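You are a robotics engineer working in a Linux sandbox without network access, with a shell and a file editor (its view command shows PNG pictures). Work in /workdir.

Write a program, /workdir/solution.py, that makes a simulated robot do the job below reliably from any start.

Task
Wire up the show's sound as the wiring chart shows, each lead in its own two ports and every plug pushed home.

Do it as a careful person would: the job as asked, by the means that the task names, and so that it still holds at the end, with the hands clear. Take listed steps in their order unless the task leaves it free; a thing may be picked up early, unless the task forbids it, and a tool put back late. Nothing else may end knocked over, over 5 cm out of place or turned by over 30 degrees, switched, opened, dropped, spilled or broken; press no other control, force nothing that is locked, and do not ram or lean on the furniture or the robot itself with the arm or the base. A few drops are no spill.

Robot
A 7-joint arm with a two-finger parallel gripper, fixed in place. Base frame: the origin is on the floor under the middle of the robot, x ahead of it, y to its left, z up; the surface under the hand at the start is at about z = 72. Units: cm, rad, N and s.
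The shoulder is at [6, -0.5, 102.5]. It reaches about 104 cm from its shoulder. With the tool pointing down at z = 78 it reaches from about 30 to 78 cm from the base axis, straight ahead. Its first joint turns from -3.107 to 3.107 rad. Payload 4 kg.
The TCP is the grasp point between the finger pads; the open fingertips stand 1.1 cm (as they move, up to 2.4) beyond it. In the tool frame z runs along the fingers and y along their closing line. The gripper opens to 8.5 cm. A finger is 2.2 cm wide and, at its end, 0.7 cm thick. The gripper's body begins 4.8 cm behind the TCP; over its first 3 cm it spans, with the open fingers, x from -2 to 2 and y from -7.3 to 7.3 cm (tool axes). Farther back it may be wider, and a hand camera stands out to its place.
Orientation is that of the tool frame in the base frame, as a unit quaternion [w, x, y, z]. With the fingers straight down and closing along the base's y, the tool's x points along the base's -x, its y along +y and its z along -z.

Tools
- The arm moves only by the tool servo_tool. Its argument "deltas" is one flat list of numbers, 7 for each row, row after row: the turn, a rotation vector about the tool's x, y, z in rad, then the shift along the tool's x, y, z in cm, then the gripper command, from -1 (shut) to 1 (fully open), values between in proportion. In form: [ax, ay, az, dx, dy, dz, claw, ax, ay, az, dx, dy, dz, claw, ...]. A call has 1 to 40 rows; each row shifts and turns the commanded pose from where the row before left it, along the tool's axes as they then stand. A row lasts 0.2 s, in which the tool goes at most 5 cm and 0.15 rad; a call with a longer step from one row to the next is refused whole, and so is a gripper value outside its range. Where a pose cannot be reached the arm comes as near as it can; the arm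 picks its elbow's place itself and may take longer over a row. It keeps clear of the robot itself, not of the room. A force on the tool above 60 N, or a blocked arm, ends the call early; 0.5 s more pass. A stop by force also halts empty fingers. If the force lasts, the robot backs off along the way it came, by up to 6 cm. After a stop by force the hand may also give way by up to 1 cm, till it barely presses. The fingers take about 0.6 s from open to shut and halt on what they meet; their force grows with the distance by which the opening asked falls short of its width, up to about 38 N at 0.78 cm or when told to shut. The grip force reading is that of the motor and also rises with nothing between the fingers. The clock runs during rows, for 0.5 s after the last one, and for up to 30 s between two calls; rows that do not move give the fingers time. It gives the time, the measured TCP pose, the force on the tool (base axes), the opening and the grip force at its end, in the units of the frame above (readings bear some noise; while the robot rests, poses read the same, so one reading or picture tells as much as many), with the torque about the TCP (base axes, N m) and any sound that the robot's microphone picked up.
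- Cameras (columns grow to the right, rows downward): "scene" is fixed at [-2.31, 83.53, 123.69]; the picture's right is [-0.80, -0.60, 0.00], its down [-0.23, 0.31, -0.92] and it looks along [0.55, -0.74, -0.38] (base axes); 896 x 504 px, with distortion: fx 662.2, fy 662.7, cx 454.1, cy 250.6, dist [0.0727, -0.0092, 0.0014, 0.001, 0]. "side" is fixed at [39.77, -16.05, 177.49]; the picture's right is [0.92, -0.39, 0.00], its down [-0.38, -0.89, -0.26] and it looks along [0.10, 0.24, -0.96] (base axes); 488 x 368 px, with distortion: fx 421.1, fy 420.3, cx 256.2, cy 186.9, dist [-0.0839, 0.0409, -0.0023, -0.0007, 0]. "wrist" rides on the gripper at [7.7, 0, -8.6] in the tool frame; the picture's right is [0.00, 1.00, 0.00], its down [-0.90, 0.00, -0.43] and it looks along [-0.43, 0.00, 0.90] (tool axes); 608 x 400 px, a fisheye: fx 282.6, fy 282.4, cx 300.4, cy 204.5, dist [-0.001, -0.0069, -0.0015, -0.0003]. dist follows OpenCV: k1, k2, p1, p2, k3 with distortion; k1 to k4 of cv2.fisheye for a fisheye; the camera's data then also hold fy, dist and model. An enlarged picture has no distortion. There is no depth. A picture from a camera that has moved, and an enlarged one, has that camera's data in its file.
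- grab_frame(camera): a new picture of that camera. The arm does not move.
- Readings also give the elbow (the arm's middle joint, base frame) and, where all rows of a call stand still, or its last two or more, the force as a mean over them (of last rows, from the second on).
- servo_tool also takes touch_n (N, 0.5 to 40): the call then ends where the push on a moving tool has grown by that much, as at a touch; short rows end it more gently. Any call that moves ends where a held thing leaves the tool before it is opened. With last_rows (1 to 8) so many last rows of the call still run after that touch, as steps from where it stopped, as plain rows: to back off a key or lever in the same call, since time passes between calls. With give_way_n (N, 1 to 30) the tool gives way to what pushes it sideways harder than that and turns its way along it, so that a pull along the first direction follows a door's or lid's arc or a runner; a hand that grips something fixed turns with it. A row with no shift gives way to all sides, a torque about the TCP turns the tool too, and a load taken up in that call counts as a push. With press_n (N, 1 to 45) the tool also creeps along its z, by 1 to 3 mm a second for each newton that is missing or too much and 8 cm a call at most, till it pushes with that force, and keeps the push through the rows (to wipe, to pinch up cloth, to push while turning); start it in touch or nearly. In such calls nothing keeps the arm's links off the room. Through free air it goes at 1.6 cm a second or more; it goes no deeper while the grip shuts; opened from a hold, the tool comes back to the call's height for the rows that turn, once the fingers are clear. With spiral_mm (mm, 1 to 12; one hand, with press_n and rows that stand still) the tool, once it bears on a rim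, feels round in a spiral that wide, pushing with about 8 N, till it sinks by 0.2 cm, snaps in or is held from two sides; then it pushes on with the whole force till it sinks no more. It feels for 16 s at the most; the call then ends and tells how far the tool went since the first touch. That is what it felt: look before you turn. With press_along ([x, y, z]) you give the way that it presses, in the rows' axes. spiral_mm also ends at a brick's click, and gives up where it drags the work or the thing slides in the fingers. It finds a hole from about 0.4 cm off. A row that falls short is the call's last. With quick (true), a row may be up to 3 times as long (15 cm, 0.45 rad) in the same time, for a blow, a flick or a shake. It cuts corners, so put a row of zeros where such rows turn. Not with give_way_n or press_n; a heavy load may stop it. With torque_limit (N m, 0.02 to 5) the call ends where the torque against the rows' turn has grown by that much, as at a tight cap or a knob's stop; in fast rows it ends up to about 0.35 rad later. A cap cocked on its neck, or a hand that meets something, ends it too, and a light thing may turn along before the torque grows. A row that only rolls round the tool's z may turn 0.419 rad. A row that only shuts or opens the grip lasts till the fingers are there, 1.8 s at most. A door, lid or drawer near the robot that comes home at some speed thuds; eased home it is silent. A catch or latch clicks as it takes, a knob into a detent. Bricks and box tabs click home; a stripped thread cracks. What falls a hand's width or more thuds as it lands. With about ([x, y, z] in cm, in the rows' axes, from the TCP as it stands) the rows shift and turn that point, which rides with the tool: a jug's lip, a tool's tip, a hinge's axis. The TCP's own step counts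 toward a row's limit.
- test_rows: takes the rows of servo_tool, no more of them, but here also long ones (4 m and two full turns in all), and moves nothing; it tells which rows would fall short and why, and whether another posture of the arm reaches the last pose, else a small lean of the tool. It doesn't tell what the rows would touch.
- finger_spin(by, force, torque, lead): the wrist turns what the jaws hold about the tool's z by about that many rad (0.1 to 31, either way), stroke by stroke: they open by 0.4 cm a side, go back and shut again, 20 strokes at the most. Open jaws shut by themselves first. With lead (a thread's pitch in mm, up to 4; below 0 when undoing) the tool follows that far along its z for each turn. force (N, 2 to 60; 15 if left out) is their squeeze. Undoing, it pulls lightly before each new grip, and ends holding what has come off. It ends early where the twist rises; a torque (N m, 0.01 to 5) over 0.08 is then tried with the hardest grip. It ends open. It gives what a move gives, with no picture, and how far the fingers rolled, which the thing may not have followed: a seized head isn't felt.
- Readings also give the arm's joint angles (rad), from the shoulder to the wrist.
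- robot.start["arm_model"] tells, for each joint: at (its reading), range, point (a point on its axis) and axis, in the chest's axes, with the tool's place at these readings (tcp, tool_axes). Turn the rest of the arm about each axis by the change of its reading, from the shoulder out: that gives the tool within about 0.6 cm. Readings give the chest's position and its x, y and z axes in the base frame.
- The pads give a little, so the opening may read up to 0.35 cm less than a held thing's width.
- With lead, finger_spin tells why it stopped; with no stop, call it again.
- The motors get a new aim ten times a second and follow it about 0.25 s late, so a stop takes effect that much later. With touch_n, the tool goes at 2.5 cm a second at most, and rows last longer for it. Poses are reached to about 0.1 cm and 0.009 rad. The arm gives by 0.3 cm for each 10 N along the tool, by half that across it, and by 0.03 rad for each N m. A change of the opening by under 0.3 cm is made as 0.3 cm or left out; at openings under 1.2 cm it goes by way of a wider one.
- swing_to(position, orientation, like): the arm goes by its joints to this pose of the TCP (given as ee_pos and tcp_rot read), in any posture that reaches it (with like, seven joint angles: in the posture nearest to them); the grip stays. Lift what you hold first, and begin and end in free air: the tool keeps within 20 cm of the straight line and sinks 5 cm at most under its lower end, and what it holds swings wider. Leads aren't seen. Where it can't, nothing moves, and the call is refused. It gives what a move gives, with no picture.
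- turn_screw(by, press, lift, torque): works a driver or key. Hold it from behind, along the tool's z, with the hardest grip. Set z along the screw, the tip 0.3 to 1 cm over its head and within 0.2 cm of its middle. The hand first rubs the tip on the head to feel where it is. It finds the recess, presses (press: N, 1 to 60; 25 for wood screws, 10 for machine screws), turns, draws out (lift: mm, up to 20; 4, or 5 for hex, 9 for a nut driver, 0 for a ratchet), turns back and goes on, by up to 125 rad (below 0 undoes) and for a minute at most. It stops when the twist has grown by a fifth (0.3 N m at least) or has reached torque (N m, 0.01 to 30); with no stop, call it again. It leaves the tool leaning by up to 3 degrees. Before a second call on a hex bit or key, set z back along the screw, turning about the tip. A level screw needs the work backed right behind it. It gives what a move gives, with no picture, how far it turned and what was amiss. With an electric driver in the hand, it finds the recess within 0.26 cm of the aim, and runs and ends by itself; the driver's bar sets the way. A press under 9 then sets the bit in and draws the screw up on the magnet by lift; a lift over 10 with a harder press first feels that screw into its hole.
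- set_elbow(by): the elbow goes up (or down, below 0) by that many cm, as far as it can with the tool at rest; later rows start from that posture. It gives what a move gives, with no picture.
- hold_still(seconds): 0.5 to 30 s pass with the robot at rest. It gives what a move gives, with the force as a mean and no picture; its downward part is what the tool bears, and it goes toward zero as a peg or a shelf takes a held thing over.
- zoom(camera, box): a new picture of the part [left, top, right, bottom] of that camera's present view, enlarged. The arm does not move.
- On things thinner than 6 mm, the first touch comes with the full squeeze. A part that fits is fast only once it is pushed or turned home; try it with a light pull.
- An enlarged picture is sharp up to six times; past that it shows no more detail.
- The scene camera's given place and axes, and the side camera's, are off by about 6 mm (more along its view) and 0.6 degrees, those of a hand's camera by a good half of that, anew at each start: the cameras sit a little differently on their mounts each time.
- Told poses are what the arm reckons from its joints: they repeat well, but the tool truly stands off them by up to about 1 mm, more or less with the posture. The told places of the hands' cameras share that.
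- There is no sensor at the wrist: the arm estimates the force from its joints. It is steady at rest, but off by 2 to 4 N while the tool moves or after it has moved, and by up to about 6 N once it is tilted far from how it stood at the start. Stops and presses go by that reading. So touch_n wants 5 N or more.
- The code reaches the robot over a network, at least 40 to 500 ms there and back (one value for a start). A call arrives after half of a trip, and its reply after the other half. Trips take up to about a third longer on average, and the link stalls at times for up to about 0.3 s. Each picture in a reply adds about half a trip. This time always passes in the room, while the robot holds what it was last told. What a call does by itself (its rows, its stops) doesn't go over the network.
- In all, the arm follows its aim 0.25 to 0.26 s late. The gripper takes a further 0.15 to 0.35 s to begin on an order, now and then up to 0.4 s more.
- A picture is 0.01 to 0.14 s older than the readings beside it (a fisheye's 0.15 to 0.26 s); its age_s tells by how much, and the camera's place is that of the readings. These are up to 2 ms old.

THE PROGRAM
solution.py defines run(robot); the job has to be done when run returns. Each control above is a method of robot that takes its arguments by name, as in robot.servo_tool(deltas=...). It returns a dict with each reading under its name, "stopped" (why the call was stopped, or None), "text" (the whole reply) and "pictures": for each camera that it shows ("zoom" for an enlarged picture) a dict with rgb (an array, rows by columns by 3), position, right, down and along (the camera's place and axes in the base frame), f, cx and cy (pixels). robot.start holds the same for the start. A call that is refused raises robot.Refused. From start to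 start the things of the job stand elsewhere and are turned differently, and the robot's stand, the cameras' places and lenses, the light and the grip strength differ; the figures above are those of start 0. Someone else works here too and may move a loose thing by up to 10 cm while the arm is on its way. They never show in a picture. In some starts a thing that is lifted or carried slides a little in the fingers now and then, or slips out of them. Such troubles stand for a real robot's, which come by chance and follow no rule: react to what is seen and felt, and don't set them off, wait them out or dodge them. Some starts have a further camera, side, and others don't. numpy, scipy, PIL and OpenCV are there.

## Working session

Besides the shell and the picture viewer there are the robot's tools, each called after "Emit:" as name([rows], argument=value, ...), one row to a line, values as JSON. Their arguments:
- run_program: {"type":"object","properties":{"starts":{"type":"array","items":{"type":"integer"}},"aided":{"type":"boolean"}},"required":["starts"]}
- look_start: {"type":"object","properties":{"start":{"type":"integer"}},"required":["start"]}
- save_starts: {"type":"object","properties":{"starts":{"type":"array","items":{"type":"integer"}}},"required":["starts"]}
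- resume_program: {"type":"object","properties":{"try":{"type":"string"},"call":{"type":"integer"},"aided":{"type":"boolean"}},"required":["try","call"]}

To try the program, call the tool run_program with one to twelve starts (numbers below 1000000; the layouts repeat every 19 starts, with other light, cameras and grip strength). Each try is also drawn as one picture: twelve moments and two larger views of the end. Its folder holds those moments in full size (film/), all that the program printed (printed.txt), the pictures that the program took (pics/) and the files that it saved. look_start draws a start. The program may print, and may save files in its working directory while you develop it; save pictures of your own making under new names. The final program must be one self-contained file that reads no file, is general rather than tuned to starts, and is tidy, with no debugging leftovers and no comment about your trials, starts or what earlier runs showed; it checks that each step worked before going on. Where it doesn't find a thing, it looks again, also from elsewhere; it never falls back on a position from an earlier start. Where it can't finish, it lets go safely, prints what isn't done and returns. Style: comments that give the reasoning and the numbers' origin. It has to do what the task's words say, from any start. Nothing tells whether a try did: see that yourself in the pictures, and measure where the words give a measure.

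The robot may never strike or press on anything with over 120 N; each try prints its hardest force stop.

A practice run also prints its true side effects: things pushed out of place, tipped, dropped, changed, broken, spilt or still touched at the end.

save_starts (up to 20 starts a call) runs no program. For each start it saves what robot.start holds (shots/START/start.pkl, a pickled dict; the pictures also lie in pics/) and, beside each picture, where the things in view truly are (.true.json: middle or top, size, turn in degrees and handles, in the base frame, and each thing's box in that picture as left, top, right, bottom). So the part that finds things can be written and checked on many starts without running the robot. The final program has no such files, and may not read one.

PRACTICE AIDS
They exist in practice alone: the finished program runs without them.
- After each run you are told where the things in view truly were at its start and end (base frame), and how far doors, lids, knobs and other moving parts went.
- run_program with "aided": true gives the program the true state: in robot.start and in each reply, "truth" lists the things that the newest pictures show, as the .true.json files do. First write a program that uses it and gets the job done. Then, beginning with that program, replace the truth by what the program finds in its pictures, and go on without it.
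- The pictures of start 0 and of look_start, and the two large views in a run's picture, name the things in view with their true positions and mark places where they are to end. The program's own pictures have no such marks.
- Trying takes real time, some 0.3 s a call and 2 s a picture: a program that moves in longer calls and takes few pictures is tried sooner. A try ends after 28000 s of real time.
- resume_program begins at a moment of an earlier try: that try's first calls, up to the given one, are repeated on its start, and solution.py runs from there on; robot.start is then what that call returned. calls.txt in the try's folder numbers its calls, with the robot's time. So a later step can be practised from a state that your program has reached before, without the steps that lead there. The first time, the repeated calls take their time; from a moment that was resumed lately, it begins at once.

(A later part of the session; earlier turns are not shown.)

```bash
cd /workdir; cat dev/debug.py; cat dev/resume.sh dev/replay.py dev/lg.py dev/sum.sh; wc -l dev/src/*; cat dev/src/g_work.py | head -330
```

```text
# ---- development harness (not part of the final program)
import pickle as _pk, time as _tm, traceback as _tb
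_OUT = open('debug.txt', 'w')
def say(*a):
    print(*[x.round(2) if isinstance(x, np.ndarray) else round(float(x), 2) if isinstance(x, float) else x for x in a], file=_OUT, flush=True)
class _Spy:
    def __init__(s, robot):
        s._r = robot; s.log = []; s.Refused = robot.Refused; s.start = robot.start; s.t0 = _tm.time(); s.clock = 0
    def __getattr__(s, name):
        f = getattr(s._r, name)
        def g(**k):
            r = f(**k); n = len(s.log) + 1
            s.log.append((name, k, r))
            if 'ee_pos' in r:
                s.clock = r['clock']
                extra = [l for l in r['text'].split('\n') if not l.startswith(('clock','ee_pos','tcp_rot','wrist_force','mean force','moment','opening','grip_force','joint','elbow','chest'))]
                a = globals().get('_ARM'); p = ''
                if a is not None:
                    a.reply = r; m = a.measured(); p = '%s %s F%s' % (m[:3].round(2), np.degrees(wrap(m[3:])).round(0), a.force().round(0))
                say('  #%d %s t=%.0f/%.0f %s o=%.2f q=%s %s %s' % (n, name[:5], r['clock'], _tm.time() - s.t0, p, r['opening'], np.round(r['joint angles'], 1), {x: y for x, y in k.items() if x in ('press_n','spiral_mm','touch_n')} or '', ' | '.join(extra)[:330]))
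            elif name == 'test_rows':
                if 'every row' not in r['text']: say('  #%d test: %s' % (n, r['text'][:200].replace('\n', ' | ')))
            else: say('  #%d %s' % (n, name))
            return r
        return g
_init = Arm.__init__
def _spy_init(self, robot):
    _init(self, robot); globals()['_ARM'] = self
Arm.__init__ = _spy_init
_NOTES = []
def note(kind, **k):
    _NOTES.append((kind, len(_SPY.log), {a: (dict(vars(b)) if hasattr(b, '__dict__') else b) for a, b in k.items()}))
_run = run
def run(robot):
    np.set_printoptions(suppress=True, linewidth=200)
    global _SPY
    _SPY = spy = _Spy(robot)
    try: _run(spy)
    except Exception: say(_tb.format_exc()); print(_tb.format_exc()[-300:])
    a = globals().get('_ARM')
    _pk.dump(dict(start=robot.start, log=spy.log, notes=_NOTES, frame=a and (*a.frame.origin[:2], a.frame.yaw), mount=a and a.mount), open('log.pkl', 'wb'))
#!/bin/bash
# resume.sh RUN CALL STEPS : build a solution.py that goes on with the job from that call
cd /workdir
cat > dev/t6.py <<F

def run(robot):
    import pickle
    L = pickle.load(open('/workdir/runs/$1/log.pkl', 'rb')); now = robot.start; robot.start = L['start']
    arm = Arm(robot); arm.use_frame(Frame(*L['frame'])); arm.mount = L['mount']; arm.reply = now
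    arm.aim = arm.unwound(arm.measured()); arm.opening = now['opening'] * (now['opening'] > 0.3)
    desk = Desk([k['ports'] for kd, n, k in L['notes'] if kd == 'ports'][0]); note('ports', ports=desk.ports)
    for kd, n, k in L['notes']:
        if kd == 'seat' and n <= $2: desk.plugged[k['name']] = 0.0
    global STEPS; STEPS = $3
    job = Job(arm, desk, WIRING); job.troubles = [0]*${4:-0}; job.work(); print(job.undone())
F
dev/build.sh dev/t5.py dev/t6.py
"""replay.py RUN : feed a recorded try to solution.py and compare every call's arguments."""
import sys, pickle, numpy as np, importlib.util
run = sys.argv[1]
L = pickle.load(open(f'/workdir/runs/{run}/log.pkl', 'rb'))
spec = importlib.util.spec_from_file_location('s', sys.argv[2] if len(sys.argv) > 2 else '/workdir/solution.py'); S = importlib.util.module_from_spec(spec); spec.loader.exec_module(S)
class Refused(Exception): pass
class Differs(BaseException): pass
class R:
    Refused = Refused; start = L['start']; i = 0
    def __getattr__(s, name):
        def g(**k):
            if s.i >= len(L['log']): raise Differs('past the end')
            n, a, r = L['log'][s.i]
            same = n == name and a.keys() == k.keys() and all(
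                a[x] == k[x] if isinstance(a[x], str) else np.shape(a[x]) == np.shape(k[x]) and np.allclose(a[x], k[x], atol=1e-5) for x in a)
            if not same:
                if name == 'swing_to' or (name == 'test_rows' and n != name): raise Refused('replayed')
                import traceback; raise Differs(f'call {s.i + 1}: {name} vs {n}\n' + ''.join(traceback.format_stack()[-6:-1]))
            s.i += 1
            return r
        return g
r = R()
try: S.run(r); print(run, 'same', r.i, 'of', len(L['log']))
except Differs as e: print(run, 'DIFFERS', e)
import sys,time,pickle;sys.path.insert(0,'/workdir/dev')
from sol import *
from mont import mont
np.set_printoptions(suppress=True,linewidth=200)
def load(run):
    L=pickle.load(open(run+'/log.pkl','rb'));L['F']=Frame(*L['frame']);return L
def view(L,n):
    "picture of call number n (1-based)"
    return View(L['log'][n-1][2]['pictures']['zoom'],L['F'],L['mount'])
def after(L,kind):
    return [(view(L,n+1),k) for kd,n,k in L['notes'] if kd==kind]
def bgr(a):return np.ascontiguousarray(np.clip(a,0,255).astype(np.uint8)[...,::-1])
BGR={'red':(0,0,255),'orange':(0,140,255),'yellow':(0,255,255),'green':(0,200,0),'blue':(255,80,0),'white':(255,255,255)}
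def draw_top(t,masks=False):
    im=bgr(t.rgb) if hasattr(t,'rgb') else np.zeros(t.points.shape)
    if masks:
        im=np.full_like(im,90).astype(float)
        for c,l in t.layers.items():im+=l[...,None]*(np.array(BGR[c])-90)
        im*=1-t.dark[...,None];im[~t.seen]=(60,0,60);im=np.clip(im,0,255).astype(np.uint8)
    im=np.ascontiguousarray(im[::-1,::-1]);H,W=im.shape[:2]
    t.px=px=lambda p:(int(round(W-1-t.cells(p)[1])),int(round(H-1-t.cells(p)[0])))
    for p in t.plugs:
        l=np.cross([0,0,1],heading(p.yaw))*p.size[0]
        cv2.polylines(im,[np.array([px(p.at(a)+b*l) for a,b in((1.4,1),(1.4,-1),(-1.4,-1),(-1.4,1))])],True,(255,0,255),1)
        cv2.line(im,px(p.at(1.4)),px(p.at(1.4+p.size[2])),(255,0,255));cv2.putText(im,'%s%.2f'%(p.colour[0],p.score),px(p.middle+[.9,1.5,0]),0,.4,(255,255,0))
    return im
#!/bin/bash
# sum.sh RUNDIR : compact decisions with call numbers
awk '/^  #/{split($1,a,"#"); n=a[2]; split($3,b,"[=/]"); if(b[1]=="t")t=b[2]; next} !/^(SCAN|costs|frame|counts|CHART True)/{ if($1=="GAP"){g=$(NF-1); if(g!="None" && g<0.11) next}; if($1=="HOLD" && $2>0.55 && $4<0.3) next; print "#" n, "t" t, $0}' $1/debug.txt | sed -E 's/\[ +/[/g; s/ +\]/]/g; s/  +/ /g; s/([0-9]\.[0-9])[0-9]/\1/g; s/\. / /g; s/\.\]/]/g' | cut -c1-${2:-130}
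  380 dev/src/a_core.py
  250 dev/src/b_survey.py
  132 dev/src/c_chart.py
  212 dev/src/d_leads.py
  401 dev/src/e_plan.py
   88 dev/src/f_measure.py
  502 dev/src/g_work.py
 1965 total


# ------------------------------------------------------------------------------ the work

# How far a barrel may seem to stand from its port, in cm.  A picture tells it to 0.1 or 0.2,
# and a plug may stop as little short of its catch, so the catch's snap is listened for too.
HOME, HOME_IF_HEARD = 0.15, 0.26
TOUCH = 12      # N; well over the force reading's error, which is up to 6
SNAG = 15       # N; more than a lead's drag, and far less than tears a cord
STEPS = 60      # twelve plugs, with four more steps for each


def raised(pose, back, height):
    """The pose, moved so that it is at least that far before the boxes and that high."""
    return np.r_[min(pose[0], -back), pose[1], max(pose[2], height), pose[3:]]


class Job:
    """Takes the plugs to their ports, one by one."""

    def __init__(self, arm, desk, wiring):
        self.arm, self.desk, self.wiring = arm, desk, wiring
        self.planner = Planner(arm, desk)
        self.colours = {name: colour for colour, ends in wiring.items() for name in ends}
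        self.sizes = {colour: MINI if desk.ports[ends[0]][1] > 0 else JACK
                      for colour, ends in wiring.items()}
        self.tries = dict.fromkeys(wiring, 0)       # steps spent on a lead since it last got on
        self.heard = set()                          # ports whose catch was heard to snap
        self.troubles = []

    def open_ports(self, colour):
        return [name for name in self.wiring[colour] if name not in self.desk.plugged]

    def outer_port(self, colour):
        return max(self.open_ports(colour), key=lambda name: abs(self.desk.ports[name][1]))

    def anchor(self, colour):
        """The place of the port that already holds one end of this lead, or None."""
        names = [name for name in self.wiring[colour] if name in self.desk.plugged]
        return self.desk.ports[names[0]] if names else None

    def is_home(self, name):
        gap = self.desk.plugged.get(name)
        return gap is not None and gap < (HOME_IF_HEARD if name in self.heard else HOME)

    # Getting about.

    def is_clear(self, way, margin):
        """Whether the hand keeps that margin through the poses, or what it has at their ends."""
        poses = []
        for a, b in zip(way, way[1:]):
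            # A pose every 1.5 cm; a turn counts at the camera, 12 cm from the fingertips.
            length = np.linalg.norm((b - a) * (1, 1, 1, 12, 12, 12))
            poses.append(np.linspace(a, b, 2 + int(length / 1.5)))
        clear = self.desk.clearance(np.concatenate(poses), self.arm.opening)
        return clear.min() > min(margin, clear[0] - 0.1, clear[-1] - 0.1)

    def travel(self, goal):
        """Take the empty hand to a pose, straight or else by way of a height above the boxes."""
        arm = self.arm
        up, over = raised(arm.aim, 4, 18), raised(goal, 4, 18)
        for way in ([goal], [over, goal], [up, goal], [up, over, goal]):
            if self.is_clear([arm.aim, *way], 1.5) and arm.can(*way):
                break
        else:
            self.tidy_posture(goal)
            way = [over, goal]
            if not arm.can(*way):
                raise Trouble("a pose is out of reach")
        if not arm.arrive(*way):
            self.rise()
            raise Trouble("the arm was stopped on its way")

    def rise(self):
        """Lift the empty hand gently, to a height that no cord reaches from its ports.

        A loop of cord can catch round the fingertips, and a pull only tightens it.  It drops
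        off when the hand goes low and towards the ports, which gives it slack.
        """
        arm = self.arm
        for aside in (0, -6, 12, -6):
            arm.move(raised(arm.aim, 8, 26), step=2, touch_n=TOUCH)
            slack = np.r_[-10, arm.aim[1] + aside, 7, arm.aim[3], 0, 0]
            caught = arm.reply["stopped"]
            if not (caught and self.is_clear([arm.aim, slack], 1.0) and arm.can(slack)):
                return
            say('SLACK')
            arm.move(slack, rest=STILL)

    def tidy_posture(self, near):
        """Go by the joints into the plain posture, high up and far from the boxes."""
        arm = self.arm
        arm.move(raised(arm.aim, 6, 26))
        arm.swing(np.r_[-15, np.clip(near[1], -28, 28), 28, near[3], 0, 0])

    # Looking.

    def tile(self, low, high, height, yaw=0.0, x=None):
        """A view of a part of the table from above it, or from that x, with the part's corners."""
        low, high = np.maximum(low, (-STRIP - 1, -99)), np.minimum(high, (0, 99))
        corners = grid((low[0], high[0] + 0.3), (low[1], high[1]), [0])
        middle = (low + high) / 2
        pose = viewing_pose(self.arm, corners, (x or min(middle[0], -6), middle[1], height), yaw)
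        self.travel(pose)
        if height > 30 and not self.arm.is_plain():
            # Up here the posture can be put right.  If not, the view is just as good.
            with contextlib.suppress(self.arm.robot.Refused):
                self.arm.swing(pose)
            self.travel(pose)
        return self.arm.look(corners), low, high

    def top_view(self, tiles):
        loose = {colour: (size, len(self.open_ports(colour)))
                 for colour, size in self.sizes.items() if self.open_ports(colour)}
        note('top', tiles=[(len(_SPY.log), t[0].picture, t[1], t[2]) for t in tiles], plugged=dict(self.desk.plugged))
        return TopView(tiles, loose, self.desk.plugged_ports())

    def scan(self):
        """The whole table before the boxes, in overlapping tiles.

        After each trouble the camera changes between two sets of places.  The second is
        farther back, and so sees under the plugs that are in their ports.
        """
        if len(self.troubles) % 2 == 0:
            stations, half, x = (27, -2, -31), 17, None
        else:
            stations, half, x = (33, 11, -12, -36), 14, -23
        return self.top_view([self.tile((-STRIP - 1, y - half), (0, y + half), 38, x=x)
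                              for y in stations[::1 if self.arm.aim[1] > 0 else -1]])

    def look_again(self, grasp):
        """A close view of a plug that is about to be taken, and the plug as seen in it."""
        plug = grasp.plug
        tile = self.tile(plug.middle[:2] - 6, plug.middle[:2] + 6, 27, grasp.pose[3])
        top = self.top_view([tile])
        for seen in top.plugs:
            if seen.colour == plug.colour and np.linalg.norm(seen.middle - plug.middle) < 1.1:
                return top, seen
        self.planner.failed.append(grasp)
        raise Trouble(f"the {plug.colour} plug is not where it was seen")

    def gap_at(self, name):
        """How far the plug in this port stands out, or None if none is seen from three sides."""
        port = self.desk.ports[name]
        patch = port + grid((-6.5, 0.5), (-2.5, 2.5), (-1, 1))
        for aside in (0, -7, 7):
            self.travel(viewing_pose(self.arm, patch, port + (-6, aside, 24)))
            note('seat', name=name)
            gap = measure_gap(self.arm.look(patch), port, self.sizes[self.colours[name]])
            say('GAP', name, gap, FIT)
            if gap is not None:
                return gap
        return None

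    # Handling.

    @contextlib.contextmanager
    def holding(self, grasp):
        """Take hold of a thing on the table.  Whatever happens then, let go in the end."""
        arm = self.arm
        arm.opening = grasp.opening
        self.planner.failed.append(grasp)       # if the place comes up again, this didn't work
        self.travel(grasp.above(7))
        try:
            if not (arm.arrive(grasp.above(1.6), step=1.5, touch_n=TOUCH)
                    and arm.move(grasp.pose, step=0.6, rest=2, touch_n=TOUCH)):
                raise Trouble("the arm was stopped over the table")
            # The arm is soft: on a cord, 0.45 cm thick, it stays high and feels next to nothing.
            if arm.measured()[2] > grasp.pose[2] + (0.3 if grasp.kind == "cord" else 0.2):
                raise Trouble("a finger came down on something")
            if grasp.kind in ("plug", "edge"):
                arm.grip(0.0)
            else:
                # A little lower still.  That puts some 5 N on a cord, and keeps leaning fingers
                # on the table as they shut.
                arm.move(shifted(grasp.pose, (0, 0, -0.12)), rest=1)
                if grasp.kind == "barrel":
                    arm.opening = 0.0
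                    arm.move(arm.aim, rest=6)
            if grasp.kind != "cord":
                self.check_grip(CORD_R if grasp.kind == "edge" else grasp.plug.size[0])
            yield
        finally:
            self.let_go(grasp.opening and grasp.opening + 0.4)

    def is_held(self, radius):
        # The pads give, so the reading may be up to 0.35 short (the task's figure).
        return -0.35 < self.arm.reply["opening"] - 2 * radius < 0.15

    def check_grip(self, radius):
        if not self.is_held(radius):
            opening = self.arm.reply["opening"]
            raise Trouble(f"the fingers are {opening:.2f} cm apart, not {2 * radius:.2f}")

    def let_go(self, opening):
        """Open the fingers, if they are shut on something, and draw them straight back."""
        arm = self.arm
        if arm.opening == 0 < opening:
            arm.grip(opening)
        arm.aim = arm.measured()
        # At a port the fingers first leave the box, lest they scrape up its front.
        away = shifted(arm.aim, (-0.5 * (arm.aim[0] > -3 and arm.aim[2] > 2), 0, 0))
        arm.move(away, shifted(away, -7 * tool_axes(away)[:, 2]), step=2)

    def shift(self, top, grasp):
        """Get a plug out into the open, by its barrel or by its cord."""
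        arm, plug = self.arm, grasp.plug
        if grasp.kind == "barrel":      # there is little room round it, so look closely
            rough, grasp = grasp, self.planner.barrel_pinch(*self.look_again(grasp))
            if grasp is None:
                self.planner.failed.append(rough)
                raise Trouble("seen from close by, the plug can't be pinched")
            grasp.plug = plug
            self.planner.set_goal(top, top.trace(plug), grasp, self.anchor(plug.colour))
            way = [grasp.above(HOP)] + [shifted(grasp.goal, (0, 0, z)) for z in (HOP, 0.2)]
        else:
            way = [shifted(grasp.goal, (0, 0, -0.12))]
        say('SHIFT', grasp.kind, plug.colour, plug.middle[:2], np.degrees(wrap(plug.yaw)), 'at', grasp.pose[:3], np.degrees(wrap(grasp.pose[3:])), 'behind', grasp.behind, 'cost', grasp.cost, 'by', (grasp.goal - grasp.pose)[:2], np.degrees(grasp.goal[3] - grasp.pose[3]))
        with self.holding(grasp):
            if not (self.is_clear([arm.aim, *way], 0.3) and arm.can(*way)):
                raise Trouble("no way to an open place was found")
            arm.move(*way, step=0.6, touch_n=SNAG)      # the next look tells how far it got
        self.rise()

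    def haul(self, grasp):
        """Get a plug that hangs over the table's edge back onto the table.

        Sliding its cord wouldn't do: let go, it runs back under the plug's weight.
        """
        arm = self.arm
        way = self.planner.hoisting_way(grasp, self.anchor(grasp.plug.colour))
        say('HAUL', grasp.plug.colour, grasp.pose[:3], np.degrees(grasp.pose[3:]), *[np.r_[p[:3], np.degrees(p[4:])].round() for p in way[1:]])
        with self.holding(grasp):
            for pose in way:
                if not (self.is_clear([arm.aim, pose], 0.5)
                        and arm.move(pose, step=1.0, touch_n=SNAG)):
                    raise Trouble(f"the {grasp.plug.colour} cord could not be hauled up")
        self.rise()

    def carry(self, first, last):
        """Take a plug through the first poses, turn it well away from the boxes and go on
        through the last ones.  It passes over the cords that arch out of the ports."""
        arm = self.arm
        for x, z in ((-10, 6.5), (-8, 8), (-13, 6.5), (-7, 12), (-10, 16)):
            out, turned = [np.r_[min(p[0], x), p[1], z, p[3:]] for p in (first[-1], last[0])]
            for middle in ([turned], [out, turned]):
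                way = [*first, *middle, *last]
                if self.is_clear([first[-1], *middle, last[0]], 1.0) and arm.can(*way):
                    if not arm.arrive(*way, step=2.5):
                        raise Trouble("the plug slipped out, or the arm was stopped")
                    return
        raise Trouble("no way was found to carry the plug")

    def press(self, name, force, spiral):
        """Push the plug in the fingers into that port; True if it was heard to snap in.

        With a spiral, so many mm wide, the robot feels its own way.  With none it keeps to
        a line for 3 s.  As the wrist yields, the fingertips swing round it, and only a line
        along the chord of that arc keeps them at the port's height and the plug straight.
        """
        arm = self.arm

        def push(rows, newtons, along, **options):
            return arm.call("servo_tool", deltas=arm.deltas([np.zeros(6)] * rows), press_n=newtons,
                            press_along=along.tolist(), **options)["text"]

        if spiral:
            text = push(3, force, tool_axes(arm.aim)[0], spiral_mm=spiral)
        else:
            # The push is eased off in the end, or the hand would spring at the box on letting
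            # go.  8 N is more than the force reading's error, so the plug is never pulled.
            chord = np.array([np.cos(SAG / 2), 0, np.sin(SAG / 2)])
            text = push(15, force, chord) + push(10, 8, chord)
        arm.aim = arm.measured()
        self.heard.discard(name)
        if "snap" in text:
            self.heard.add(name)
        return name in self.heard

    def before_port(self, hold, port, back):
        """The hand's pose that has the barrel's front that far before the port."""
        roll = self.planner.port_roll(hold, port, slack=0.4)
        if roll is None:
            raise Trouble("the port can't be reached with the plug held like this")
        return self.arm.unwound(hold.pose(port - (back, 0, 0), roll))

    def line_up(self, grasp, hold, port):
        """Measure the plug in the fingers, and set its pin 1.5 cm before the port.

        It may have lain askew on a cord, or have slid on the way.  Gives the new hold.
        """
        arm, size = self.arm, grasp.plug.size
        for _ in range(3):
            self.check_grip(size[0])
            ends = hold.at(np.array([-BARREL - SLEEVE, size[2] + 1.2]))
            note('hand', hold=hold, plug=grasp.plug, pose=arm.measured())
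            view = arm.look(placed(arm.measured(), np.r_[ends - (0, 1.5, 0), ends + (0, 1.5, 0)]))
            seen = measure_hold(view, arm.measured(), hold, size) or hold
            change, hold = np.linalg.norm(seen.at(size[2]) - hold.at(size[2])), seen
            say('HOLD', FIT, 'change', change, 'tilt', np.degrees(hold.tilt), hold.front)
            if change < 0.3:        # within the reach of the spiral
                break
            arm.arrive(self.before_port(hold, port, size[2] + 1.5), step=1.2)
        return hold

    def insert(self, grasp, hold, name):
        """From before the port, feel for the hole with the pin and push it in."""
        arm, port, pin = self.arm, self.desk.ports[name], grasp.plug.size[2]
        for spiral in (3, 6):
            hold = self.line_up(grasp, hold, port)
            arm.move(self.before_port(hold, port, pin + 0.3), step=1.2)
            if self.press(name, PUSH, spiral):
                return
            say('NOSNAP', placed(arm.aim, hold.front[None])[0] - port)
            if placed(arm.aim, hold.front[None])[0, 0] > 0.5 - pin:     # in, but not home
                return
            again = self.before_port(hold, port, pin + 1.5)
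            arm.arrive(shifted(arm.aim, (-1, 0, 0)), again, step=1.2)
        raise Trouble("the pin did not find the hole")

    def plug_in(self, rough, name):
        """Take a plug from the table to the port of that name."""
        arm, port = self.arm, self.desk.ports[name]
        top, plug = self.look_again(rough)
        grasp = self.planner.for_plugging(top, plug, port)
        if grasp is None or grasp.cost > rough.cost + 2:
            self.planner.failed.append(rough)
            raise Trouble("seen from close by, the plug can't be taken")
        say('GRASP', plug.colour, name, plug.middle[:2], grasp.pose[:3], np.degrees(wrap(grasp.pose[3:])), grasp.opening, 'cost', grasp.cost)
        pin = plug.size[2]
```

```bash
cd /workdir; sed -n 330,502p dev/src/g_work.py; cat runs/041_start212/calls.txt | awk '{printf "%s:%s:%s ", $1,$2,substr($4,1,2)}' | fold -w 200
```

```text
        pin = plug.size[2]
        with self.holding(grasp):
            grasp.pose = arm.measured()
            hold, lifted = grasp.hold(), [grasp.above(6)]
            from_tip = np.arange(0, pin + 1, 0.1)
            over_pin = top.read(top.heights(plug), plug.at(BARREL / 2 + pin - from_tip))
            crossed = from_tip[over_pin > 0]
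            if len(crossed):
                # Draw the pin out from under the cord that crosses it, or it would hook it.
                back = np.r_[-(crossed.max() + 0.7) * heading(plug.yaw), 0, 0, 0]
                say('BACKOUT', back[:2])
                if self.is_clear([arm.aim, grasp.above(0.3) + back], 0.3):
                    lifted = [grasp.above(0.3) + back, grasp.above(6) + back]
            try:
                self.carry(lifted, [self.before_port(hold, port, pin + 1.5)])
                self.insert(grasp, hold, name)
            except Trouble:
                say('PUTBACK')
                if self.is_held(plug.size[0]) and arm.aim[2] > 2:   # lay it back, don't drop it
                    self.carry([shifted(arm.aim, (-3, 0, 0))], [grasp.above(6), grasp.above(0.5)])
                raise
        self.desk.plugged[name] = None
        self.see_home(name)
        self.planner.failed.remove(grasp)
        self.tries[plug.colour] = 0

    def push_home(self, name, gap, spiral):
        """Take a plug that stands out of its port again, and push it as hard as a plug needs.

        The hand starts with more tilt, as it sags more, and near the barrel's rear, as that
        may slide.  Gives False if the fingers find no barrel there.
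        """
        arm, tilt, radius = self.arm, rad(23), self.sizes[self.colours[name]][0]
        hold = Hold(Hold((0, 0, -0.45), tilt).at(BARREL / 2 + 0.9), tilt)
        del self.desk.plugged[name]     # no obstacle, for now
        try:
            pose = self.before_port(hold, self.desk.ports[name], gap)
            arm.opening = 2.4
            self.travel(shifted(pose, -7 * tool_axes(pose)[:, 2]))
            empty = arm.arrive(pose, step=1.5) and arm.grip(0.0) < radius
            if self.is_held(radius):
                self.press(name, HARD_PUSH, spiral)
                say('AGAIN', name, gap, spiral, name in self.heard, arm.force().round())
            self.let_go(2.4)
        finally:
            self.desk.plugged[name] = gap
        return not empty

    def see_home(self, name):
        """Look at a port, and push its plug till it has been both heard and seen to go home.

        There are three pushes at the most, the second of the other kind.
        """
        for pushes in range(4):
            gap = self.desk.plugged[name] = self.gap_at(name)
            if gap is not None and (pushes == 3 or (name in self.heard and self.is_home(name))):
                return
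            if gap is None or not self.push_home(name, gap, spiral=3 * (pushes == 1)):
                del self.desk.plugged[name]
                raise Trouble(f"there is no plug in {name}")

    # Choosing.

    def fetch(self, top, colour):
        """Deal with a lead whose loose plug isn't seen."""
        tries, anchor = self.tries[colour], self.anchor(colour)
        if tries == 1:
            raise Trouble(f"no {colour} plug is seen")     # so first look from elsewhere
        if tries % 4 == 3:      # now and then, see whether it is in its port after all
            for name in self.open_ports(colour):
                if self.gap_at(name) is not None:
                    return self.see_home(name)
        # The cord also ends at the plug that is in; its barrel is 2 cm before the port.
        ends = [end for end in top.cord_ends(colour, self.sizes[colour])
                if anchor is None or abs(plan(end.middle - anchor) + 2) > 4]
        say('ENDS', colour, [end.middle[:2].round(1) for end in ends])
        grasp = least_cost(self.planner.edge_pinch(top, end)
                           for end in ends if end.middle[0] < 1 - STRIP)
        if grasp:
            return self.haul(grasp)
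        grasp = ends and self.planner.for_shifting(top, ends[tries % len(ends)], anchor)
        if not grasp:
            raise Trouble(f"neither a {colour} plug nor a hold on its cord is seen")
        self.shift(top, grasp)

    def step(self):
        """Look at the table and do the next thing that brings a plug to its port."""
        top = self.scan()
        # Where faint plugs have led to nothing, they are set aside for a while.
        loose = {colour: [plug for plug in top.plugs if plug.colour == colour
                          and (plug.score > SURE or self.tries[colour] % 4 < 2)]
                 for colour in self.wiring if self.open_ports(colour)}
        say('SCAN', ' '.join('%s(%.1f %.1f %d %.2f)' % (p.colour[0], *p.middle[:2], np.degrees(wrap(p.yaw)), p.score) for p in top.plugs))

        def urgency(colour):
            # Every lead first gets one end in, after which it can't fall off the table.  The
            # outermost ports go first, so that no plug has to cross a cord that is tied
            # down.  Then the plugs nearest the boxes follow, before more cords arch over
            # them.  One that is cramped there can't wait.  A lead that keeps giving trouble
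            # is put off.
            nearest = max((plug.middle[0] for plug in loose[colour]), default=0)
            put_off = self.tries[colour] // 6
            if self.anchor(colour) is None:
                return put_off, 1, -abs(self.desk.ports[self.outer_port(colour)][1])
            return put_off, 0 if nearest > -6.5 else 2, -nearest

        colour = min(loose, key=urgency)
        self.tries[colour] += 1
        plugs = loose[colour]
        if not plugs:
            return self.fetch(top, colour)
        # The first plug is best the one nearer the table's edge, and goes to the outer port:
        # that way its cord drags the second plug least, and not over the edge.
        name = self.outer_port(colour)
        outermost = min(plug.middle[0] for plug in plugs)

        def best(grasps):
            return min(filter(None, grasps), default=None, key=lambda grasp: (
                grasp.cost + min(0.15 * (grasp.plug.middle[0] - outermost), 0.6)
                + 2 * (grasp.plug.score < SURE)))

        port, anchor = self.desk.ports[name], self.anchor(colour)
        grasp = best(self.planner.for_plugging(top, plug, port) for plug in plugs)
        if grasp is None or grasp.cost > 2:
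            shift = best(self.planner.for_shifting(top, plug, anchor) for plug in plugs)
            say('costs', colour, grasp and grasp.cost, shift and (shift.kind, round(shift.cost, 2)))
            if shift and (grasp is None or shift.cost < grasp.cost):
                return self.shift(top, shift)
        if grasp is None:
            raise Trouble(f"no hold on the {colour} lead is found")
        self.plug_in(grasp, name)

    def work(self):
        """Plug everything in, then look at each port again: later cords tug at earlier plugs."""
        for _ in range(STEPS):
            try:
                if len(self.desk.plugged) < len(self.colours):
                    self.step()
                    continue
                for name in self.desk.ports:
                    self.see_home(name)
                break
            except (Trouble, self.arm.robot.Refused) as trouble:
                say('TROUBLE', trouble)
                self.troubles.append(trouble)

    def undone(self):
        """A line for each port that isn't as the chart shows."""
        return [f"the {colour} plug in {name} is not seen to be home" if name in self.desk.plugged
                else f"no {colour} plug is in {name}"
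                for name, colour in self.colours.items() if not self.is_home(name)]


def run(robot):
    arm = Arm(robot)
    try:
        desk = Desk(find_ports(arm))
        note('ports', ports=desk.ports)
        wiring = read_chart(arm)
        say('CHART', wiring == WIRING or wiring)
    except (Trouble, robot.Refused) as trouble:
        print(f"Not done: nothing is plugged in, as {trouble}.")
        return
    job = Job(arm, desk, wiring)
    job.work()
    arm.move(raised(arm.aim, 10, 25))       # clear of the boxes and the cords
    undone = job.undone()
    if not undone:
        print("All six leads are plugged in as the chart shows.")
        return
    print(f"Not done: {'; '.join(undone)}.")
    if job.troubles:
        print(f"The last thing to go wrong was that {job.troubles[-1]}.")
1:1.9:te 2:9.0:se 3:9.1:zo 4:9.3:te 5:11.7:se 6:11.8:zo 7:12.1:te 8:14.6:se 9:14.7:zo 10:15.0:te 11:17.5:se 12:17.6:zo 13:17.9:te 14:23.3:se 15:23.4:zo 16:23.6:te 17:27.2:se 18:27.2:zo 19:27.6:te 20:2
9.9:se 21:30.0:zo 22:30.2:te 23:33.6:se 24:33.6:zo 25:34.0:te 26:36.4:se 27:36.4:zo 28:36.7:te 29:39.9:se 30:42.5:sw 31:43.9:se 32:44.0:zo 33:44.4:te 34:51.6:se 35:51.6:zo 36:51.9:zo 37:52.0:zo 38:52.
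1:zo 39:52.2:zo 40:52.4:zo 41:52.5:zo 42:52.6:zo 43:52.7:zo 44:52.9:zo 45:53.0:zo 46:53.1:zo 47:53.2:zo 48:53.5:te 49:57.7:se 50:57.7:zo 51:58.0:te 52:60.7:se 53:62.1:se 54:62.2:zo 55:62.4:te 56:64.8:
se 57:64.9:zo 58:65.9:te 59:68.2:se 60:68.3:zo 61:68.5:te 62:70.4:se 63:73.7:se 64:75.3:se 65:76.5:se 66:76.5:te 67:81.1:se 68:81.1:zo 69:82.9:se 70:88.0:se 71:89.2:se 72:90.7:se 73:91.0:te 74:92.9:se
 75:93.0:zo 76:93.2:te 77:95.8:se 78:97.1:se 79:97.2:zo 80:97.4:te 81:99.8:se 82:99.8:zo 83:100.1:te 84:102.8:se 85:102.9:zo 86:103.9:te 87:107.0:se 88:107.1:zo 89:107.3:te 90:109.0:se 91:112.3:se 92:
113.9:se 93:115.1:se 94:115.2:te 95:119.7:se 96:121.1:se 97:121.1:zo 98:123.1:se 99:127.9:se 100:129.2:se 101:130.8:se 102:131.0:te 103:133.0:se 104:133.0:zo 105:133.3:te 106:135.2:se 107:135.3:zo 108
:135.6:te 109:138.3:se 110:138.4:zo 111:138.7:te 112:141.0:se 113:141.0:zo 114:142.1:te 115:144.2:se 116:144.3:zo 117:144.5:te 118:147.2:se 119:148.6:se 120:151.9:se 121:153.5:se 122:154.6:se 123:154.
7:te 124:159.8:se 125:159.9:zo 126:161.4:se 127:167.1:se 128:168.3:se 129:169.9:se 130:170.2:te 131:171.9:se 132:172.0:zo 133:172.3:te 134:174.4:se 135:174.5:zo 136:174.7:te 137:177.1:se 138:177.1:zo 
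139:177.4:te 140:180.1:se 141:180.2:zo 142:181.2:te 143:184.5:se 144:185.9:se 145:185.9:zo 146:186.1:te 147:187.9:se 148:191.2:se 149:192.8:se 150:193.9:se 151:194.0:te 152:198.5:se 153:198.6:zo 154:2
00.3:se 155:206.8:se 156:207.9:se 157:209.5:se 158:209.7:te 159:211.4:se 160:211.5:zo 161:211.8:te 162:213.8:se 163:219.9:sw 164:220.0:te 165:221.3:se 166:221.4:zo 167:221.6:te 168:224.4:se 169:224.4:
zo 170:224.7:te 171:227.0:se 172:228.3:se 173:228.4:zo 174:230.2:te 175:233.8:se 176:237.1:se 177:238.7:se 178:239.7:se 179:239.7:te 180:241.9:se 181:243.4:se 182:251.4:se 183:251.6:te 184:253.7:se 18
5:253.8:zo 186:254.0:te 187:256.8:se 188:259.6:sw 189:259.6:te 190:261.0:se 191:261.0:zo 192:261.3:te 193:263.6:se 194:263.7:zo 195:264.7:te 196:269.2:se 197:270.5:se 198:270.6:zo 199:270.7:te 200:272
.4:se 201:275.8:se 202:277.4:se 203:278.6:se 204:278.6:te 205:283.8:se 206:283.8:zo 207:285.6:se 208:290.9:se 209:292.1:se 210:293.6:se 211:293.9:te 212:295.6:se 213:295.7:zo 214:296.0:te 215:298.1:se
 216:298.2:zo 217:298.4:te 218:301.2:se 219:301.2:zo 220:301.4:te 221:303.8:se 222:304.0:zo 223:306.8:te 224:310.0:se 225:311.4:se 226:311.4:zo 227:311.8:te 228:313.6:se 229:316.9:se 230:318.5:se 231:
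319.4:se 232:321.8:se 233:321.9:te 234:325.1:se 235:326.2:se 236:327.8:se 237:335.9:se 238:336.1:te 239:340.2:se 240:341.6:se 241:341.6:zo 242:341.9:te 243:344.2:se 244:344.3:zo 245:344.5:te 246:347.2
:se 247:348.6:se 248:348.7:zo 249:349.6:te 250:353.4:se 251:353.4:zo 252:353.6:te 253:356.0:se 254:357.3:se 255:360.6:se 256:362.2:se 257:363.4:se 258:363.5:te 259:368.0:se 260:368.1:zo 261:369.6:se 2
62:375.6:se 263:376.5:se 264:378.1:se 265:378.3:te 266:380.1:se 267:380.1:zo 268:380.4:te 269:382.3:se 270:382.4:zo 271:382.6:te 272:385.0:se 273:385.0:zo 274:385.3:te 275:388.0:se 276:388.1:zo 277:39
0.0:te 278:394.3:se 279:397.6:se 280:399.2:se 281:400.2:se 282:400.3:te 283:406.8:se 284:408.4:se 285:416.4:se 286:416.6:te 287:419.3:se 288:420.7:se 289:420.7:zo 290:421.0:te 291:423.3:se 292:423.4:z
o 293:423.6:te 294:426.4:se 295:427.7:se 296:430.5:sw 297:430.5:te 298:431.9:se 299:431.9:zo 300:432.9:te 301:436.2:se 302:436.3:zo 303:436.5:te 304:438.2:se 305:441.5:se 306:443.1:se 307:445.0:se 308
:445.0:te 309:449.4:se 310:449.5:zo 311:451.3:se 312:457.9:se 313:459.1:se 314:460.6:se 315:460.8:te 316:462.6:se 317:462.6:zo 318:462.9:te 319:465.5:se 320:469.7:sw 321:469.7:te 322:471.1:se 323:471.
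1:zo 324:471.4:te 325:474.1:se 326:475.5:se 327:475.6:zo 328:475.8:te 329:478.1:se 330:478.2:zo 331:479.1:te 332:481.5:se 333:481.6:zo 334:481.7:te 335:483.7:se 336:487.0:se 337:488.6:se 338:489.9:se 
339:490.0:te 340:494.3:se 341:494.4:zo 342:495.9:se 343:506.4:se 344:507.6:se 345:509.2:se 346:509.4:te 347:511.1:se 348:511.2:zo 349:511.4:te 350:513.6:se 351:513.6:zo 352:513.9:te 353:516.2:se 354:5
16.3:zo 355:516.5:te 356:519.3:se 357:520.6:se 358:520.7:zo 359:521.6:te 360:524.1:se 361:524.2:zo 362:524.4:te 363:526.1:se 364:529.4:se 365:531.0:se 366:532.5:se 367:532.6:te 368:536.1:se 369:536.2:
zo 370:537.7:se 371:543.3:se 372:544.4:se 373:546.0:se 374:546.2:te 375:547.9:se 376:548.0:zo 377:548.1:te 378:549.9:se 379:552.1:se 380:553.4:se 381:557.1:se 382:559.7:se 383:561.3:se 384:562.8:se 38
5:563.0:te 386:564.8:se 387:566.1:se 388:566.2:zo 389:566.5:te 390:568.8:se 391:571.9:sw 392:571.9:te 393:573.3:se 394:573.3:zo 395:573.6:te 396:576.3:se 397:576.4:zo 398:576.6:te 399:579.0:se 400:580
.4:se 401:580.4:zo 402:581.3:te 403:585.1:se 404:586.4:se 405:586.5:zo 406:586.6:te 407:588.4:se 408:591.7:se 409:593.3:se 410:594.4:se 411:594.5:te 412:599.3:se 413:599.3:zo 414:601.0:se 415:606.7:se
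 416:607.9:se 417:609.4:se 418:609.6:te 419:611.3:se 420:611.4:zo 421:611.7:te 422:614.5:se 423:615.8:se 424:615.9:zo 425:616.1:te 426:619.0:se 427:619.1:zo 428:619.3:te 429:621.6:se 430:621.7:zo 431:
622.5:te 432:624.5:se 433:624.5:zo 434:624.7:te 435:627.5:se 436:630.8:se 437:632.4:se 438:633.7:se 439:635.3:se 440:636.9:se 441:637.1:te 442:640.4:se 443:641.8:se 444:641.8:zo 445:642.1:te 446:644.2
:se 447:644.3:zo 448:644.5:te 449:646.9:se 450:647.0:zo 451:647.2:te 452:650.8:se 453:650.8:zo 454:651.6:te 455:655.0:se 456:655.0:zo 457:655.2:te 458:657.5:se 459:660.9:se 460:662.4:se 461:663.6:se 4
62:663.6:te 463:668.4:se 464:668.5:zo 465:670.2:se 466:674.9:se 467:675.9:se 468:677.4:se 469:677.7:te 470:679.4:se 471:679.5:zo 472:679.7:te 473:682.3:se 474:683.6:se 475:683.7:zo 476:683.9:te 477:68
6.1:se 478:686.1:zo 479:686.4:te 480:688.7:se 481:688.8:zo 482:689.0:te 483:692.8:se 484:694.2:se 485:694.2:zo 486:694.9:te 487:698.3:se 488:699.6:se 489:699.7:zo 490:699.8:te 491:703.0:se 492:706.3:s
e 493:707.9:se 494:709.0:se 495:709.1:te 496:714.3:se 497:714.3:zo 498:715.8:se 499:720.6:se 500:721.8:se 501:723.3:se 502:723.5:te 503:725.3:se 504:725.4:zo 505:725.6:te 506:729.0:se 507:729.0:zo 508
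:729.3:te 509:731.1:se 510:731.1:zo 511:731.4:te 512:733.2:se 513:733.2:zo 514:733.5:te 515:735.3:se 516:735.3:zo 517:735.6:te 518:737.1:se 519:737.2:zo 520:737.5:te 521:739.1:se 522:739.1:zo 523:739.
4:te 524:741.0:se 525:741.0:zo 526:741.3:te 527:742.9:se 528:742.9:zo 529:743.2:te 530:744.8:se 531:744.8:zo 532:745.1:te 533:746.9:se 534:746.9:zo 535:747.2:te 536:748.8:se 537:749.0:zo 538:749.3:te 
539:751.1:se 540:751.2:zo 541:752.5:se 
```

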